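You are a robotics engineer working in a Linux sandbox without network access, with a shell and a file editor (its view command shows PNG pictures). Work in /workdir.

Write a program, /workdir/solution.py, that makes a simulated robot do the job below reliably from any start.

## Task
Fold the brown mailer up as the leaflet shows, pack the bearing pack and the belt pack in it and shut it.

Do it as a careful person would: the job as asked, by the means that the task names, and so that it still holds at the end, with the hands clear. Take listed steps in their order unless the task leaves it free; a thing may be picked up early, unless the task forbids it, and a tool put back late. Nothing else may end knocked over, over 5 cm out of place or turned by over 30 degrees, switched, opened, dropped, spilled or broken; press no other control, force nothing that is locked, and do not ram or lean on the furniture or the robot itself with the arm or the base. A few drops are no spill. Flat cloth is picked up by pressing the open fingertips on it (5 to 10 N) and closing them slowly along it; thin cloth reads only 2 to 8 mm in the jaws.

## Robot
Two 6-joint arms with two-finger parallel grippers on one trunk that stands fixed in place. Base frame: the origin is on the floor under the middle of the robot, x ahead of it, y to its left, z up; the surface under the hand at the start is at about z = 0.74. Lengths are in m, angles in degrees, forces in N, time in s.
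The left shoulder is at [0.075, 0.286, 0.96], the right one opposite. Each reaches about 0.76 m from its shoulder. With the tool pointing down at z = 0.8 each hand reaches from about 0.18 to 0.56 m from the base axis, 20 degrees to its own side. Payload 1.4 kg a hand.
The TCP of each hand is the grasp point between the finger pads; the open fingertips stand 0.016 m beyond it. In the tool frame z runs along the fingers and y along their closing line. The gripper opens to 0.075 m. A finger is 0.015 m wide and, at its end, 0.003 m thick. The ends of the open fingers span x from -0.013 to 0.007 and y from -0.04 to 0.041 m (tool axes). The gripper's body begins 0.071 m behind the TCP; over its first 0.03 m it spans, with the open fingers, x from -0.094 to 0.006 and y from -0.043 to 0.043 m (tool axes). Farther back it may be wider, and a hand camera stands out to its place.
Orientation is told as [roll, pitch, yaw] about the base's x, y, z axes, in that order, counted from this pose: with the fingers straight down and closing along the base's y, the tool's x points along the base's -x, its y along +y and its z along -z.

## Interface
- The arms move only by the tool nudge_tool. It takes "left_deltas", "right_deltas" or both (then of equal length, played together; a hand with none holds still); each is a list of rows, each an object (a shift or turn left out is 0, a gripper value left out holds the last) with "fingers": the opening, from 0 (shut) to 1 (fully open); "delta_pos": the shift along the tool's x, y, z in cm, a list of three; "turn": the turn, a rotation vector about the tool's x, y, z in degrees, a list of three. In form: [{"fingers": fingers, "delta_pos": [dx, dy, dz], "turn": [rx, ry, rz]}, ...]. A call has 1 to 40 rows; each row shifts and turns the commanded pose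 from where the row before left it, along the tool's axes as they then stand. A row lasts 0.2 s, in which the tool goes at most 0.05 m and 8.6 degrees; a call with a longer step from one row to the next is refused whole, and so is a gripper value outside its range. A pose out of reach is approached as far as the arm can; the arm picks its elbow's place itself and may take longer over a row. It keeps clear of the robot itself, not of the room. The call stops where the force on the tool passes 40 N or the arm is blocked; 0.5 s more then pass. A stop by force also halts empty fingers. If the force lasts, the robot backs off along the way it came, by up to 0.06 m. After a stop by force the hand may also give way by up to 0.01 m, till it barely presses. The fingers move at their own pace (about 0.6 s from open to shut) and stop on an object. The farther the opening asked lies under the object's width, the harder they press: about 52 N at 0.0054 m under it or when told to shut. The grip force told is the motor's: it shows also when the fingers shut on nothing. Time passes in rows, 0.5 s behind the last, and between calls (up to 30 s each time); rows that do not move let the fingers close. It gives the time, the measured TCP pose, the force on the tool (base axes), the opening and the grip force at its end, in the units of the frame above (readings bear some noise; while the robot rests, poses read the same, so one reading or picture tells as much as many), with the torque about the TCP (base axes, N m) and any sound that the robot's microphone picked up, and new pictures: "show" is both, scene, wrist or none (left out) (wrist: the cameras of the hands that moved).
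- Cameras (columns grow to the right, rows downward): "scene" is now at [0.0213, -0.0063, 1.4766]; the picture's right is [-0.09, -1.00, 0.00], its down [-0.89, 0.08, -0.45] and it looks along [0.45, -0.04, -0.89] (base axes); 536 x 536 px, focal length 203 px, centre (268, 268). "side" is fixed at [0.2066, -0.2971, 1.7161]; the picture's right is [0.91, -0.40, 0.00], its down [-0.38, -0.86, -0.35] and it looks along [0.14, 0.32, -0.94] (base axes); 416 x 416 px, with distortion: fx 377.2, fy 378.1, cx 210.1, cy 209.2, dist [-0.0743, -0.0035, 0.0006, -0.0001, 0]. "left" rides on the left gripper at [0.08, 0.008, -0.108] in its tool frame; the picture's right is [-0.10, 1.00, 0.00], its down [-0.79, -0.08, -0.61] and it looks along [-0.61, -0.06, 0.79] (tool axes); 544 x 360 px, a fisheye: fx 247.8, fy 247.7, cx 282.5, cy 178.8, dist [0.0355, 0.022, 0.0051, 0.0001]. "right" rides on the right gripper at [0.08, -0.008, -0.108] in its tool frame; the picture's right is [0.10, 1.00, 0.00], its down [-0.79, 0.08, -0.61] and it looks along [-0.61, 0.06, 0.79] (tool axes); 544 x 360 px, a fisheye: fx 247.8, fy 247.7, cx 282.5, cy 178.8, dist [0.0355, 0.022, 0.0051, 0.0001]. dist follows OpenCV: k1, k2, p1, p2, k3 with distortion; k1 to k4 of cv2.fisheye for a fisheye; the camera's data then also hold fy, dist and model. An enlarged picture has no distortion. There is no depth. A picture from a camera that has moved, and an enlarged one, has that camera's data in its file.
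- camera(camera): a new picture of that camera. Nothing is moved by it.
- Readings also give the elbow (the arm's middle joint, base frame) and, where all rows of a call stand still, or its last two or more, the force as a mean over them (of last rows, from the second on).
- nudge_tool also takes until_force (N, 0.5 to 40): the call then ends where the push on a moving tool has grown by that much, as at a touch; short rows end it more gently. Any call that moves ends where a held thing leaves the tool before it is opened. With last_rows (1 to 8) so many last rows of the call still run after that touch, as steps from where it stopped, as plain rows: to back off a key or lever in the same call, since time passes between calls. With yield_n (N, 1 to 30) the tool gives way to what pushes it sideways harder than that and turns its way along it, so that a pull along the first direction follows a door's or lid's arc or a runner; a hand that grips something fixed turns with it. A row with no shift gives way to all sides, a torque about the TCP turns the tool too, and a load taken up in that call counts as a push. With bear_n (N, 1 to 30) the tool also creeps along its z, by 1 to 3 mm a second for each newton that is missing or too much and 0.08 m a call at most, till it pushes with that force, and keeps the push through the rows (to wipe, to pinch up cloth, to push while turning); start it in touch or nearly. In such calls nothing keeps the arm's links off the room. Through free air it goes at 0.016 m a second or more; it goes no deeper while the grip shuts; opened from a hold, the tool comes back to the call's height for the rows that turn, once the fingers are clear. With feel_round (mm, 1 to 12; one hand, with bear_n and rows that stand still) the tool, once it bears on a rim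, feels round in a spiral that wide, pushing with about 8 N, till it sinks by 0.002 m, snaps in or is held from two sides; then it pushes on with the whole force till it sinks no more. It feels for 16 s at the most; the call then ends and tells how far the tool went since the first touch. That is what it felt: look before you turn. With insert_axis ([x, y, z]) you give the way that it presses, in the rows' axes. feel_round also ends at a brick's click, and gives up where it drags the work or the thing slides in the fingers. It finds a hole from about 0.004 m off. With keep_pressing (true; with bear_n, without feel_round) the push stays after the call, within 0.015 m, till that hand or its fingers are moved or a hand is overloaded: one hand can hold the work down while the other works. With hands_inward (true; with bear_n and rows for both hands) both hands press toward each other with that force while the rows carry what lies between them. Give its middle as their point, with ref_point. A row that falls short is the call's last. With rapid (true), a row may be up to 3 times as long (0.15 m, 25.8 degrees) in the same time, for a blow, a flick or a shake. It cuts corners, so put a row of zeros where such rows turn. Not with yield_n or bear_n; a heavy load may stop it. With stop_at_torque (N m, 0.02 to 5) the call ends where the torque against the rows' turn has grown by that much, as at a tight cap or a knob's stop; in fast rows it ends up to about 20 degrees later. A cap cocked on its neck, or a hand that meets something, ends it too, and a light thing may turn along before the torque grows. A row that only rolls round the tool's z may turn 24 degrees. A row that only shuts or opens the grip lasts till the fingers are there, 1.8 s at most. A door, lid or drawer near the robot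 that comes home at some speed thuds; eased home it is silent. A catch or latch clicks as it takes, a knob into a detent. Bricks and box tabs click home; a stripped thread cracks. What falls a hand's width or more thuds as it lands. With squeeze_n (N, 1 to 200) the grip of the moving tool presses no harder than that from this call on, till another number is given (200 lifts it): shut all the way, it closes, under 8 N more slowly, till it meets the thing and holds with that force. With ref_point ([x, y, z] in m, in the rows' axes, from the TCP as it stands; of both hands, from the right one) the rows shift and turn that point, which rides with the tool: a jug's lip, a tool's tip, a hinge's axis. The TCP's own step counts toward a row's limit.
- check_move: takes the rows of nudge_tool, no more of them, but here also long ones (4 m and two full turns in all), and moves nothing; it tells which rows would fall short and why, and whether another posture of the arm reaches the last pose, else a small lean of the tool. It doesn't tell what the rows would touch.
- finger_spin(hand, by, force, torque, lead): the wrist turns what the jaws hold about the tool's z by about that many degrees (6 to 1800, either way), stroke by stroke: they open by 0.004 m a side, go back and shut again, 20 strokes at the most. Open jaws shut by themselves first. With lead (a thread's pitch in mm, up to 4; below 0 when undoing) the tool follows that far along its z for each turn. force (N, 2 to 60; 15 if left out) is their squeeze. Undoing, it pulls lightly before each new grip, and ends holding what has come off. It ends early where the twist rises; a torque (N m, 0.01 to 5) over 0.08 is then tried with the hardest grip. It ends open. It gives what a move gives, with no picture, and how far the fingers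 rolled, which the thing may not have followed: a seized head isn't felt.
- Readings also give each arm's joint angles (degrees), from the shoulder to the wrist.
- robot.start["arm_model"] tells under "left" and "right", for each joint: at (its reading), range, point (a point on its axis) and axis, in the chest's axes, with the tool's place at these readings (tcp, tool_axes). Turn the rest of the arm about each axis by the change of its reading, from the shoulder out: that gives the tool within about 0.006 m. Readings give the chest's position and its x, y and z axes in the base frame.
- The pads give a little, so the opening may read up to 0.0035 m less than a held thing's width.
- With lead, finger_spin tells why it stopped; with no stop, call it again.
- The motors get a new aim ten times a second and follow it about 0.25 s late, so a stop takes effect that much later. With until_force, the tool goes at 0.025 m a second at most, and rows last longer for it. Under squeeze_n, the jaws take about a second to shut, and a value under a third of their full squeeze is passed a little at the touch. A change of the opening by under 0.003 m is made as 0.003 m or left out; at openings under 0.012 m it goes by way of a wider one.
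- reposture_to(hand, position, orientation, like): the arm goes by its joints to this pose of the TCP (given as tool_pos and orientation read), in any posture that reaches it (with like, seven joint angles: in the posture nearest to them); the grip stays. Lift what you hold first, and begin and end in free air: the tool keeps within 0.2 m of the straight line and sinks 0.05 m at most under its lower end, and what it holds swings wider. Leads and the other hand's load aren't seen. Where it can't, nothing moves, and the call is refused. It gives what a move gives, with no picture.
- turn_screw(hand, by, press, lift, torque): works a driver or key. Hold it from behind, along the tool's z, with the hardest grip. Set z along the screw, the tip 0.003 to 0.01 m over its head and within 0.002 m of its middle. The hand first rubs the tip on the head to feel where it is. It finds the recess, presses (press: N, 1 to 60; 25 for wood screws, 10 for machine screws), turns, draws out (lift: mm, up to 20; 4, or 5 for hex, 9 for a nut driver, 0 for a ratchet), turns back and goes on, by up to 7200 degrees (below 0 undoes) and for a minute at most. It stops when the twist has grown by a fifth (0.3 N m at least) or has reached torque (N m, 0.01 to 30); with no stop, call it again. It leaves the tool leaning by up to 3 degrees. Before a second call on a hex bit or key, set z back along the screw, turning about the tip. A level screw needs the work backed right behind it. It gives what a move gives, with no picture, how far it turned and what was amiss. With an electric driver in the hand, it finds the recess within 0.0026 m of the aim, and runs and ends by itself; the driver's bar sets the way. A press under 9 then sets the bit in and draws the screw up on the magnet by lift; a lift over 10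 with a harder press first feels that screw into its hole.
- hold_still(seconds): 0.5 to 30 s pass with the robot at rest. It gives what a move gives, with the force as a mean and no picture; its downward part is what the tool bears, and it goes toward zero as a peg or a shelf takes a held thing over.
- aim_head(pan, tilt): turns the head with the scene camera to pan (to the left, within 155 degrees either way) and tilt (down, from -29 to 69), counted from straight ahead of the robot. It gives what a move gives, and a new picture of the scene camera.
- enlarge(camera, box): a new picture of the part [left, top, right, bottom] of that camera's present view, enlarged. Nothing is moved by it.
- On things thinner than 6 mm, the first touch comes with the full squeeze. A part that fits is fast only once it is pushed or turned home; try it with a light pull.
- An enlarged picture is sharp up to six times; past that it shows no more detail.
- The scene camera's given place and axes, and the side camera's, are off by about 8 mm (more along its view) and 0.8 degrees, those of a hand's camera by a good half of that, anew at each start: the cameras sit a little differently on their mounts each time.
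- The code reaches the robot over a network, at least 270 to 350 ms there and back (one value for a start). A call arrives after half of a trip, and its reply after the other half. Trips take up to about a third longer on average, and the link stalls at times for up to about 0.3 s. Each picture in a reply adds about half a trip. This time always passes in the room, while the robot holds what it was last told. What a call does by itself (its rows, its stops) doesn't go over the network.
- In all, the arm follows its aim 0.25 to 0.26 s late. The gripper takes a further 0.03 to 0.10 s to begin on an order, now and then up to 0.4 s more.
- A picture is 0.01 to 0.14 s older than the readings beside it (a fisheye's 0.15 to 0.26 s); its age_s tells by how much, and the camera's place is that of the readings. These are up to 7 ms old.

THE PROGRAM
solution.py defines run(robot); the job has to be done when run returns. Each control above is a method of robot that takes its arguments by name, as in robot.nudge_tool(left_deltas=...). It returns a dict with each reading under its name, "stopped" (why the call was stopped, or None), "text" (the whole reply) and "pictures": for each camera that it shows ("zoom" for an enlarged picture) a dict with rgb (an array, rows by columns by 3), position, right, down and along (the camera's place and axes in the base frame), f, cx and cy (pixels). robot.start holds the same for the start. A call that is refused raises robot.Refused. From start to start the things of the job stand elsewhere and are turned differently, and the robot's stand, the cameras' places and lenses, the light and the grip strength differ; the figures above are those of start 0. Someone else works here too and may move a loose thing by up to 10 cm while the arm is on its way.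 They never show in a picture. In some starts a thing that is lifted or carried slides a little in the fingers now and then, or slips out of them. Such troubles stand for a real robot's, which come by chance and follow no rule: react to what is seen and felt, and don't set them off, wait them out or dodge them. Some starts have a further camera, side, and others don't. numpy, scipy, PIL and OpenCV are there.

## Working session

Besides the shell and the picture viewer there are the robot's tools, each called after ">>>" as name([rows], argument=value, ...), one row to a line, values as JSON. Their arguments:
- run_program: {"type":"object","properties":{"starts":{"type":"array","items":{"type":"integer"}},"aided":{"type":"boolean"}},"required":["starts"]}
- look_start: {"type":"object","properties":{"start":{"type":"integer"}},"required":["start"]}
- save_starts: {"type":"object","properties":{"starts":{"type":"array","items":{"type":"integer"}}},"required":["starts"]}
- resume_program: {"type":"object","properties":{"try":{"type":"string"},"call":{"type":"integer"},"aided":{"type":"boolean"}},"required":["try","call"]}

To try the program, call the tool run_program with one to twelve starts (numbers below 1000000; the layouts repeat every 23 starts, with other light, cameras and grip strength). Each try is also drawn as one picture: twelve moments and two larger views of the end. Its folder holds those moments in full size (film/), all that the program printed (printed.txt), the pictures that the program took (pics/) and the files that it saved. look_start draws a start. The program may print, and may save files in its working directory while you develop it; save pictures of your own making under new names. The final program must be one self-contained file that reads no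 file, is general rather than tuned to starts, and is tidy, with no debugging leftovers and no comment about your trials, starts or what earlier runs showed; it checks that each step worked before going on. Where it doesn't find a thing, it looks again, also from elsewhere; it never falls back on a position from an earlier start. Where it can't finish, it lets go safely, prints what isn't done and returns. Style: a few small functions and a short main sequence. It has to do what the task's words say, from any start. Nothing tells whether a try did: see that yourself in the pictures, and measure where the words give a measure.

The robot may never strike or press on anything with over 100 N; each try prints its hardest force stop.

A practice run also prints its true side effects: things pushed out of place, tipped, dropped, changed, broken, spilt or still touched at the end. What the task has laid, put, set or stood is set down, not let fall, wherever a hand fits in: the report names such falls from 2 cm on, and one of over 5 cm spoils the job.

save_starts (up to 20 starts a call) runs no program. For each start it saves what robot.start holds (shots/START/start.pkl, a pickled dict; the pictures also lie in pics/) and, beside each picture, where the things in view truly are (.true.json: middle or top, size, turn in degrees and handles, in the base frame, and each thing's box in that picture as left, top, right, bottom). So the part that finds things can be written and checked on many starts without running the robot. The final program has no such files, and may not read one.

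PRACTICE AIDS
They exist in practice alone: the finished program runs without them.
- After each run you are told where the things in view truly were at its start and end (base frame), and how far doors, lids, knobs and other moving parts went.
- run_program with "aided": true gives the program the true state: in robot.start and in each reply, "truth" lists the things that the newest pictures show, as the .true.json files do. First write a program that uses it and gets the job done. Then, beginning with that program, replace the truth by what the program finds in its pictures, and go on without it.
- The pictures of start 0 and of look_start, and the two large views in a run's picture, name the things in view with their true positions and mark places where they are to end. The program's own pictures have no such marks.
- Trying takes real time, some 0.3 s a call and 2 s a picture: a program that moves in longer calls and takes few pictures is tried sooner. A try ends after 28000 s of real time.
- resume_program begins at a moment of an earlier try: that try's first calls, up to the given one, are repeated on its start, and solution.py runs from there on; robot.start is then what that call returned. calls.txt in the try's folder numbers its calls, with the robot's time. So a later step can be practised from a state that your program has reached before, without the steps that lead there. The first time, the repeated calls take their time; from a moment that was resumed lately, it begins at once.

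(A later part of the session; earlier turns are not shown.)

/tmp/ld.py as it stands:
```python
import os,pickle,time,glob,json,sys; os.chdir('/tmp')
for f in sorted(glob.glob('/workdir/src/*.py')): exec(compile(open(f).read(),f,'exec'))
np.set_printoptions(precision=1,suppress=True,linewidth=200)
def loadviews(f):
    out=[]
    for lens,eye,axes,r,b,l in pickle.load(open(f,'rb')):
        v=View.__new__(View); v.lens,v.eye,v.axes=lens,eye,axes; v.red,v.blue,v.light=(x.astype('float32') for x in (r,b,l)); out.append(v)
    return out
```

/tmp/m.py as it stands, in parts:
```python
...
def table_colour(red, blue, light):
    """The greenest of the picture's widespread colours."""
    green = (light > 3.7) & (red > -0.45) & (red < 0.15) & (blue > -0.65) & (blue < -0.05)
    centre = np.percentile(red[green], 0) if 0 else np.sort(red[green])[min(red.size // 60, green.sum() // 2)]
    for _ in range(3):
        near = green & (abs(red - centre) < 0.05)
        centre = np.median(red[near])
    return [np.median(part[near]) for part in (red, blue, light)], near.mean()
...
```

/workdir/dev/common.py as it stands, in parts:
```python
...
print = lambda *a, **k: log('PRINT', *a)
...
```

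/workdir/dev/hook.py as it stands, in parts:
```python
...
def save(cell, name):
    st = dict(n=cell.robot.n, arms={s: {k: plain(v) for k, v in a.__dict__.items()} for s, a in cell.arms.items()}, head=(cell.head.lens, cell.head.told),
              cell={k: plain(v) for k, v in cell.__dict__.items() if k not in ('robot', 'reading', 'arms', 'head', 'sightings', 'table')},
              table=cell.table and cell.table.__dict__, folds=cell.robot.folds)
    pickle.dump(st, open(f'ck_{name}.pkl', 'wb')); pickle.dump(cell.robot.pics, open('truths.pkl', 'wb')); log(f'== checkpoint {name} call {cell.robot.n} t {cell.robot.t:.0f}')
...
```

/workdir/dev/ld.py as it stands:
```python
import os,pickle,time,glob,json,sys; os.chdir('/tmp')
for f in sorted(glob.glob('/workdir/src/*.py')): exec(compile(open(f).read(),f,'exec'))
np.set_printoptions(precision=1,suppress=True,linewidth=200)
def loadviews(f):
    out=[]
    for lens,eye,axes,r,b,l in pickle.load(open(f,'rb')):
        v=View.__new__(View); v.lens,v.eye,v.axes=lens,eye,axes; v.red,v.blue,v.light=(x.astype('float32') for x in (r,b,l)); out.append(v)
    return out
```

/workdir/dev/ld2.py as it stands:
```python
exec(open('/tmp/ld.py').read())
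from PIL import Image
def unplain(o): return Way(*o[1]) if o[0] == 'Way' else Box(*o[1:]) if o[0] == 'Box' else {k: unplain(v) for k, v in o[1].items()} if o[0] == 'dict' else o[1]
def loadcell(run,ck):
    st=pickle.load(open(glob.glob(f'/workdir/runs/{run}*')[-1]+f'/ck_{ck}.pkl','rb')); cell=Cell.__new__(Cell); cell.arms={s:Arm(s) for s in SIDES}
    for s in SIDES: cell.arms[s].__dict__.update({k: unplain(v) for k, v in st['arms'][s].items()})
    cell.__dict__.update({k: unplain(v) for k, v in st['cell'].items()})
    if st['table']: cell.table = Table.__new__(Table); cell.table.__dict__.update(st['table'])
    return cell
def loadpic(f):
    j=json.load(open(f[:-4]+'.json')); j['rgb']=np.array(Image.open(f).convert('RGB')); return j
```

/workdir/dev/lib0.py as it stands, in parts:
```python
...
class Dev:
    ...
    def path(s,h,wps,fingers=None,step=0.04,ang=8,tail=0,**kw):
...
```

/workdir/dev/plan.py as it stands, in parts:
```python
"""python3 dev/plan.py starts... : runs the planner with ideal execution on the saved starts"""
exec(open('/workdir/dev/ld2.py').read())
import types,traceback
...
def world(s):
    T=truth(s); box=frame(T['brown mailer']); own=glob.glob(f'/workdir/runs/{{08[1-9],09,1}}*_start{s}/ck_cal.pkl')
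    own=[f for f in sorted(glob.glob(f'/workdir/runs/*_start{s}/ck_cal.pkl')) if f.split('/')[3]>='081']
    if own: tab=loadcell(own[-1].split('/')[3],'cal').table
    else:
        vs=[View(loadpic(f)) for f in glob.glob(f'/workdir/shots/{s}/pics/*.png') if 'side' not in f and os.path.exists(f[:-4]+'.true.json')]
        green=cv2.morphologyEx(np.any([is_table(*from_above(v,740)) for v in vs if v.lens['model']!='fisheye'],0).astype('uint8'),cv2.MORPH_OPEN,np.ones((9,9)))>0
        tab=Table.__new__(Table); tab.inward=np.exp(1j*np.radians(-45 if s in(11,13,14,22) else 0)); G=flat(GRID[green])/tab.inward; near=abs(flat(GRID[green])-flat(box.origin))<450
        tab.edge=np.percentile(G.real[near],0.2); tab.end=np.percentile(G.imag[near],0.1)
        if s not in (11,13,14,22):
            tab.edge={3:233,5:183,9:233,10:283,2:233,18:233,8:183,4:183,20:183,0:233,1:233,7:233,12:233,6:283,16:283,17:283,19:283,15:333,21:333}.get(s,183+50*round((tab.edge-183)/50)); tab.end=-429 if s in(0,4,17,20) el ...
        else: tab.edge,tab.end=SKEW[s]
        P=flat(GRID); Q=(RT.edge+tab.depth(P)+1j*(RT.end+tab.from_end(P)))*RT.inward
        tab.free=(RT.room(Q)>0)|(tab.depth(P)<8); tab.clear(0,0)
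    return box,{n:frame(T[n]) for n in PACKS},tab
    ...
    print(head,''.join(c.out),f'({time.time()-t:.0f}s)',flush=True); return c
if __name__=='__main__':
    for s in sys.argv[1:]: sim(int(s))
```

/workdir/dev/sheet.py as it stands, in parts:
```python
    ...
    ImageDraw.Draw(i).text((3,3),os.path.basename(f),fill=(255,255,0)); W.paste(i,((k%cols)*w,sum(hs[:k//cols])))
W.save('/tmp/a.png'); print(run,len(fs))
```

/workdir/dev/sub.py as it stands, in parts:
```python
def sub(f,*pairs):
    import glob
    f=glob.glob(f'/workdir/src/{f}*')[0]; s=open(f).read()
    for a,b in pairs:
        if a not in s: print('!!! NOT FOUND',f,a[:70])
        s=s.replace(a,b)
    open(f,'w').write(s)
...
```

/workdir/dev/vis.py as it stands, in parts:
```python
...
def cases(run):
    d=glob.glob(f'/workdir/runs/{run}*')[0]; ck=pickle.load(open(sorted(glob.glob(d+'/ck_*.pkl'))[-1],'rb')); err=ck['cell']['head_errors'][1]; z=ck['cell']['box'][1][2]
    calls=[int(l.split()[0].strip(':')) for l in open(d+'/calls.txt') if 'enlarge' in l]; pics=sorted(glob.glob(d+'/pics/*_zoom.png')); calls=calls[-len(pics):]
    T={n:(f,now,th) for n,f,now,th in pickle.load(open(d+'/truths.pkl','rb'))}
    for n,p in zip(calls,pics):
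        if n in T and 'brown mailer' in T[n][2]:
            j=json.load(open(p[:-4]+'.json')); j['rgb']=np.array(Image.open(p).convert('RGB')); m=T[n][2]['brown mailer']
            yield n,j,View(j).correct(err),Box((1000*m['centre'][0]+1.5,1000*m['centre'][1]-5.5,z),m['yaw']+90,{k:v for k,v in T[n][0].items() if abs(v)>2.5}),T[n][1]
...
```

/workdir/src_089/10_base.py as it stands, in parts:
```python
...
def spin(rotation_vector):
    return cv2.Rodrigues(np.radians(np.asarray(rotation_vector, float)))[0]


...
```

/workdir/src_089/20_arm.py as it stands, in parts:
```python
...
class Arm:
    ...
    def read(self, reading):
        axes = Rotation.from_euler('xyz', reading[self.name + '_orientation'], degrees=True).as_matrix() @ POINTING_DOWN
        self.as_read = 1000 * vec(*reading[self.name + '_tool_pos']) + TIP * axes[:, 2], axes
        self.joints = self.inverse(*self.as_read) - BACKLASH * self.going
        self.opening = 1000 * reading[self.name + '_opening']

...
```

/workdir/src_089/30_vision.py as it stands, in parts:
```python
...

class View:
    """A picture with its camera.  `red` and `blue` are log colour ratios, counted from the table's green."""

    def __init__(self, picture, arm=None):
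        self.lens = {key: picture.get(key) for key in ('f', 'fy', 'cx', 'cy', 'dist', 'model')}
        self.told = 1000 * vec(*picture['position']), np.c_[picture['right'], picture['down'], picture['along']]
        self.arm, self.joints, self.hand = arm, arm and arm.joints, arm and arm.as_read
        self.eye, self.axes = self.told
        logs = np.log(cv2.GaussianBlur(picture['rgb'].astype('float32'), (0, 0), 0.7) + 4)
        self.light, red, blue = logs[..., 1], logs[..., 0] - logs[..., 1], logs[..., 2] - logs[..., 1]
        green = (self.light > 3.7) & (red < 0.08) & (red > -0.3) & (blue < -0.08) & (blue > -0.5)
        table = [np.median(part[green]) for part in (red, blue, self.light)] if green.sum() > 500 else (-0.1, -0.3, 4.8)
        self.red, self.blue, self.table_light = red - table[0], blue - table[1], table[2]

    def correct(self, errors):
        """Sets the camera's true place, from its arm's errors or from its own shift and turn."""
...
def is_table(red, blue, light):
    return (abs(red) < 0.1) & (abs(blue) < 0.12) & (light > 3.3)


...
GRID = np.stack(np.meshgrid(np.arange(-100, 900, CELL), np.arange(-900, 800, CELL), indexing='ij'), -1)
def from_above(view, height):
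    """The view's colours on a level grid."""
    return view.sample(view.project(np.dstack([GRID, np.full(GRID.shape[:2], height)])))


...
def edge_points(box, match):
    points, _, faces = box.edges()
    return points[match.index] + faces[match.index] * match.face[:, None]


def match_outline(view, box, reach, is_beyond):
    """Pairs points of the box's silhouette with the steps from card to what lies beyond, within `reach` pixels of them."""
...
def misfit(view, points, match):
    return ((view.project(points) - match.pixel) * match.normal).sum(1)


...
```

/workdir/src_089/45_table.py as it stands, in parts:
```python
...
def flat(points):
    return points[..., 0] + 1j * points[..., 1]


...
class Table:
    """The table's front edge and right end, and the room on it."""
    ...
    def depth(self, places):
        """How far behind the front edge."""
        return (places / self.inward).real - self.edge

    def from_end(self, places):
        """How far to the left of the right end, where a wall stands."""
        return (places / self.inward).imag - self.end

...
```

```bash
cd /workdir; cat dev/sub.py; python3 - <<'E'
exec(open('/workdir/dev/sub.py').read())
sub('30',("""        green = (self.light > 3.7) & (red < 0.08) & (red > -0.3) & (blue < -0.08) & (blue > -0.5)
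        table = [np.median(part[green]) for part in (red, blue, self.light)] if green.sum() > 500 else (-0.1, -0.3, 4.8)
""","""        table = table_colour(red, blue, self.light)
"""),("""class View:
""",'''def table_colour(red, blue, light):
    """The greenest of the colours that fill a good part of a picture."""
    plausible = (light > 4.1) & (red > -0.3) & (red < 0.2) & (blue > -0.5) & (blue < -0.13)
    if plausible.sum() < 500:
        return -0.1, -0.3, 4.8
    centre = np.sort(red[plausible])[min(red.size // 60, plausible.sum() // 2)]
    for _ in range(3):
        near = plausible & (abs(red - centre) < 0.05)
        centre = np.median(red[near])
    return [np.median(part[near]) for part in (red, blue, light)]


class View:
'''))
E
cat > dev/tb.py <<'E'
exec(open('/workdir/dev/ld2.py').read())
def posed(view, box):
    probe, nudge = copy.copy(view), np.zeros(6)
    def residuals(nudge):
        probe.eye, probe.axes = view.eye + nudge[:3], spin(nudge[3:]) @ view.axes
        return np.r_[misfit(probe, points, match), nudge / (15, 15, 15, 4, 4, 4)]
    for reach in (40, 25, 12, 6, 3, 3):
        match = match_outline(probe, box, reach, is_table); points = edge_points(box, match)
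        nudge = least_squares(residuals, nudge, loss='cauchy', f_scale=max(0.7, reach / 5)).x
        errors = residuals(nudge)[:-6]
    good = abs(errors) < 1.5
    probe.q = (int(good.sum()), round(float(good.mean()),2) if len(good) else 0); probe.nudge = nudge
    return probe
def setup_views(run):
    d = glob.glob(f'/workdir/runs/{run}')[0]; cell = loadcell(run, 'cal'); n = pickle.load(open(d + '/ck_cal.pkl', 'rb'))['n']
    fs = sorted(glob.glob(d + '/pics/*.png')); fs = [f for f in fs if not os.path.basename(f).startswith('000')]
    wrist = [f for f in fs if f.endswith(('left.png', 'right.png'))][:10]; scene = [f for f in fs if f.endswith('scene.png') and f > wrist[-1]][0]
    views = [posed(View(loadpic(f)), cell.box) for f in wrist] + [View(loadpic(scene)).correct(cell.head_errors)]
    return cell, views
def table_image(table, views, box):
    count = np.sum([is_table(*from_above(v, box.origin[2])) for v in views], 0)
    im = np.zeros(count.shape + (3,), 'uint8'); im[..., 1] = np.clip(count * 50 + 60 * (count > 0), 0, 255); im[..., 2] = 150 * (table.distances > 0)
    im[(abs(table.depth(flat(GRID))) < 2) | (abs(table.from_end(flat(GRID))) < 2)] = (255, 0, 0)
    return im[::-1, ::-1]
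if __name__ == '__main__':
    ims = []
    for run in sys.argv[1:]:
        cell, views = setup_views(run); t = Table(views, cell.box)
        print(run, f'edge {t.edge:.0f} inward {np.angle(t.inward, deg=True):.1f} end {t.end:.0f}', [v.q for v in views[:-1]])
        ims.append(table_image(t, views, cell.box))
    while len(ims) % 3: ims.append(0 * ims[0])
    Image.fromarray(np.vstack([np.hstack(ims[i:i + 3]) for i in range(0, len(ims), 3)])).save('/tmp/a.png')
E
python3 dev/tb.py 089_start{23,26,28,33,35,38,44,45}
```

```text
def sub(f,*pairs):
    import glob
    f=glob.glob(f'/workdir/src/{f}*')[0]; s=open(f).read()
    for a,b in pairs:
        if a not in s: print('!!! NOT FOUND',f,a[:70])
        s=s.replace(a,b)
    open(f,'w').write(s)
def put(f,name,text):
    """replaces a top-level def"""
    import glob,re
    f=glob.glob(f'/workdir/src/{f}*')[0]; s=open(f).read()
    m=re.search(r'^def %s\(.*?(?=^\S|\Z)'%name,s,re.S|re.M)
    m=re.compile(r'^def %s\(.*?\n(?=^\S|\Z)'%name,re.S|re.M).search(s)
    open(f,'w').write(s[:m.start()]+(text.strip('\n')+'\n\n\n' if text.strip() else '')+s[m.end():])
089_start23 edge 234 inward -0.3 end -428 [(293, 1.0), (281, 1.0), (272, 1.0), (279, 1.0), (257, 0.99), (310, 1.0), (302, 1.0), (291, 0.99), (269, 1.0), (310, 1.0)]
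089_start26 edge 286 inward 0.7 end -476 [(238, 1.0), (227, 1.0), (229, 0.99), (217, 1.0), (275, 0.99), (216, 1.0), (189, 1.0), (222, 1.0), (157, 1.0), (262, 1.0)]
089_start28 edge 168 inward -0.3 end -481 [(243, 0.99), (239, 0.99), (247, 0.99), (269, 0.93), (280, 0.99), (226, 0.99), (224, 0.99), (236, 0.98), (216, 0.99), (258, 1.0)]
089_start33 edge 275 inward 0.8 end -431 [(212, 0.98), (247, 1.0), (200, 1.0), (186, 1.0), (248, 0.98), (218, 1.0), (195, 0.99), (193, 0.99), (152, 1.0), (248, 0.99)]
089_start35 edge 234 inward 0.0 end -477 [(294, 1.0), (293, 1.0), (256, 0.99), (246, 0.99), (277, 1.0), (270, 1.0), (285, 1.0), (289, 0.99), (237, 1.0), (322, 1.0)]
089_start38 edge 333 inward -0.5 end -476 [(270, 1.0), (277, 1.0), (245, 1.0), (247, 1.0), (273, 1.0), (254, 1.0), (260, 1.0), (302, 0.99), (167, 0.99), (303, 1.0)]
089_start44 edge 326 inward 0.2 end -425 [(292, 1.0), (328, 1.0), (299, 0.96), (233, 1.0), (327, 1.0), (282, 1.0), (290, 0.99), (264, 0.99), (199, 1.0), (325, 1.0)]
089_start45 edge 327 inward -46.0 end -654 [(280, 1.0), (241, 0.99), (249, 0.99), (249, 1.0), (235, 0.99), (234, 1.0), (216, 1.0), (302, 0.99), (97, 0.76), (165, 1.0)]
```

View /tmp/a.png

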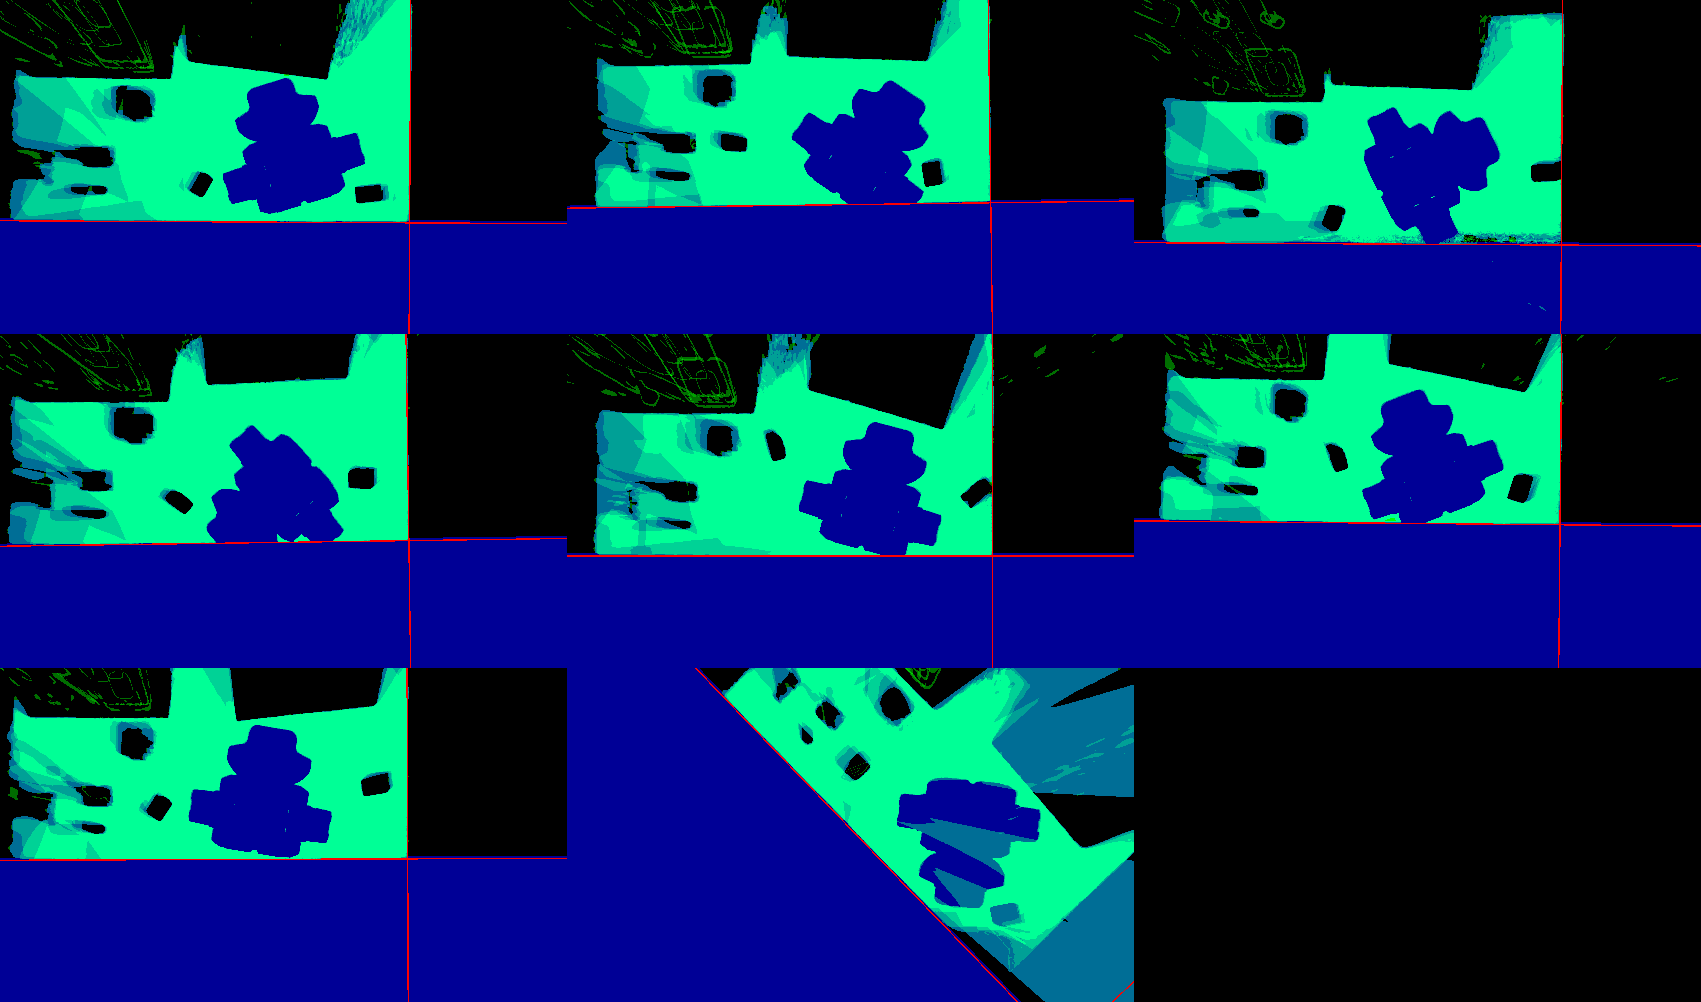

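```bash
cd /workdir; cat dev/vis.py dev/sheet.py; ls runs/089_start26/pics | grep -E "zoom.png" | tr '\n' ' ' | sed 's/_zoom.png//g'; python3 dev/sheet.py 089_start26 '*zoom.png' 0:200 6 260 >/dev/null; sed -n '/checkpoint pre6/,/checkpoint j6/p' runs/089_start26/log.txt | cut -c1-150
```

```text
"""python3 dev/vis.py RUN [calls] : refit stored zoom pictures from perturbed truth; overlay sheet in /tmp/a.png"""
exec(open('/tmp/ld.py').read())
from PIL import Image
def nm(k): return k if isinstance(k,str) else k[0].replace(' ear','E')+'RL'[k[1]<0]
def cases(run):
    d=glob.glob(f'/workdir/runs/{run}*')[0]; ck=pickle.load(open(sorted(glob.glob(d+'/ck_*.pkl'))[-1],'rb')); err=ck['cell']['head_errors'][1]; z=ck['cell']['box'][1][2]
    calls=[int(l.split()[0].strip(':')) for l in open(d+'/calls.txt') if 'enlarge' in l]; pics=sorted(glob.glob(d+'/pics/*_zoom.png')); calls=calls[-len(pics):]
    T={n:(f,now,th) for n,f,now,th in pickle.load(open(d+'/truths.pkl','rb'))}
    for n,p in zip(calls,pics):
        if n in T and 'brown mailer' in T[n][2]:
            j=json.load(open(p[:-4]+'.json')); j['rgb']=np.array(Image.open(p).convert('RGB')); m=T[n][2]['brown mailer']
            yield n,j,View(j).correct(err),Box((1000*m['centre'][0]+1.5,1000*m['centre'][1]-5.5,z),m['yaw']+90,{k:v for k,v in T[n][0].items() if abs(v)>2.5}),T[n][1]
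def overlay(j,view,box):
    im=j['rgb'].copy(); pts=box.edges()[0]; vis=box.first_hit(view.eye,pts+box.edges()[1])>0.998
    for p in view.project(pts[vis]): cv2.circle(im,(int(p[0]),int(p[1])),1,(0,0,255),-1)
    return im
if __name__=='__main__':
    rng=np.random.default_rng(0); ims=[]
    for a in sys.argv[1:]:
        run,*want=a.split(',')
        for n,j,view,true,now in cases(run):
            if want and str(n) not in want: continue
            worked=[k for k in PANELS if 'ear' in k[0] and k[1]>0]
            g=true.changed(rng.normal(0,1,3)*(6,6,2),{k:v+rng.normal(0,7) for k,v in true.folds.items()}|{k:85 for k in worked})
            t=time.time(); fl=[]; F=Likeness.flaw; Likeness.flaw=lambda s,b:fl.append((F(s,b),b)) or fl[-1][0]; b=fit_mailer(view,g,worked); Likeness.flaw=F; ok=b is not None; b=fl[-1][1]
            print(run,n,'OK ' if ok else 'BAD',f'{fl[-1][0]:.3f} {time.time()-t:.1f}s',np.r_[(b.origin-true.origin)[:2],b.heading-true.heading],' '.join(f'{nm(k)}={v:.0f}/{true.folds.get(k,0):.0f}{"" if k in now else "?"}' for k,v in b.folds.items()))
            ims.append(overlay(j,view,b))
    ims=ims[:12]; ims+= [ims[0]*0]*(-len(ims)%3); Image.fromarray(np.vstack([np.hstack([cv2.resize(i,(536,536)) for i in ims[k:k+3]]) for k in range(0,len(ims),3)])).save('/tmp/a.png')
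import sys,glob,os,numpy as np
from PIL import Image,ImageDraw
run=sorted(glob.glob('/workdir/runs/*'))[-1] if sys.argv[1]=='-' else glob.glob(f'/workdir/runs/{sys.argv[1]}*')[0]
pat=sys.argv[2] if len(sys.argv)>2 else ""
fs=sorted(f for f in glob.glob(run+'/pics/*.png') if any(p in os.path.basename(f) for p in pat.split(',')) and not os.path.basename(f).startswith('000'))
if len(sys.argv)>3: fs=eval('fs['+sys.argv[3]+']')
cols=int(sys.argv[4]) if len(sys.argv)>4 else 3
w=int(sys.argv[5]) if len(sys.argv)>5 else 480
ims=[Image.open(f).convert('RGB') for f in fs]
ims=[i.resize((w,int(i.height*w/i.width)),Image.LANCZOS) for i in ims]
hs=[max(i.height for i in ims[k:k+cols]) for k in range(0,len(ims),cols)]
W=Image.new('RGB',(cols*w,sum(hs)))
for k,(f,i) in enumerate(zip(fs,ims)):
    a=np.array(i)/255.; i=Image.fromarray((np.clip(a*1.25,0,1)**0.75*255).astype('uint8'))
    ImageDraw.Draw(i).text((3,3),os.path.basename(f),fill=(255,255,0)); W.paste(i,((k%cols)*w,sum(hs[:k//cols])))
W.save('/tmp/a.png'); print(run,len(fs))
004 034 052 064 065 087 093 099 112 123 129 131 134 136 138 140 145 157 165 172 175 179 184 187 202 207 222 226 236 241 247 261 266 268 282 287 292 297 299 313 319 321 334 339 344 349 351 368 376 381 386 388 402 407 409 424 428 429 == checkpoint pre6_145 call 145 t 376
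146 382s l aim [-50. -62.  94.] err [0.8 1.6 1. ] F [-3. -6.  0.] o 47.6 
147 384s l aim [-38. -54.  34.] err [-1.6  1.2  0.9] F [-2. -2.  1.] o 2.6 g 55
148 386s l aim [-38. -54.  34.] err [-5.  -2.7 -4.2] F [ 0.  1. 18.] o 2.6 g 55
  [149] TRUE [0.397, -0.007, 0.742] 0.0 tilt 0 back=86 front=90
  seen [401.5  -0.8 742.5] 1.3 lid=5 back=85
  push back wall 112
150 390s r aim [165.  84.  66.] err [-0.  -0.9 -4.2] F [ 0. -7.  1.] o 0.0 
151 398s r aim [165.  79.  72.] err [ 2.2 -1.1 -6.4] F [ 1. 10. -2.] o 0.0 
  [152] TRUE [0.395, -0.008, 0.742] -1.0 tilt 0 back=88 backER=-19
  seen [399.8  -1.7 742.5] 0.2 lid=-1 back=88
153 401s r aim [172. 106.  39.] err [-0.1 -3.5 -4.1] F [ -2. -11.   1.] o 0.0 
154 409s r aim [83. 21. 29.] err [-3.2 -0.8  1. ] F [ 1. -1. -4.] o 0.0 
155 413s r aim [192.  39.  51.] err [ 1.2 -2.9 -5.2] F [-1. -1. -4.] o 0.0 
156 417s r aim [211.  47.  50.] err [ 0.3 -2.3 -4.9] F [ 2.  5. -3.] o 0.0 
157 423s r aim [54. 38. 26.] err [-1.3  5.3  4.6] F [ 5. -5.  2.] o 0.0 
158 426s r aim [177.  25.  54.] err [ 1.7 -1.6 -2.9] F [-2.  4. -4.] o 0.0 
159 428s r aim [ 178. -103.   44.] err [ 1.3 -1.6 -1.7] F [ 1.  5. -3.] o 0.0 
160 434s r aim [ 54. -36.  25.] err [-0.2  2.6  2.2] F [-0.  7. -1.] o 0.0 
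161 438s r aim [177. -23.  51.] err [ 2.6 -3.4 -3.8] F [-1.  5. -2.] o 0.0 
163 445s l aim [-51. -61.  94.] err [ 0.8  1.5 -0.9] F [ 2. -2. -4.] o 35.5 
  [165] TRUE [0.395, -0.008, 0.742] 0.0 tilt 0 backER=79 frontER=87
  seen [399.9  -1.8 742.5] 0.4 back=74 frontER=88 backER=79
== checkpoint j6 call 165 t 448Traceback (most recent call last):
    fh = fp.fileno()
         ^^^^^^^^^
AttributeError: '_idat' object has no attribute 'fileno'

During handling of the above exception, another exception occurred:

Traceback (most recent call last):
  File "/workdir/dev/sheet.py", line 16, in <module>
    W.save('/tmp/a.png'); print(run,len(fs))
    ~~~~~~^^^^^^^^^^^^^^
ValueError: cannot write empty image
```

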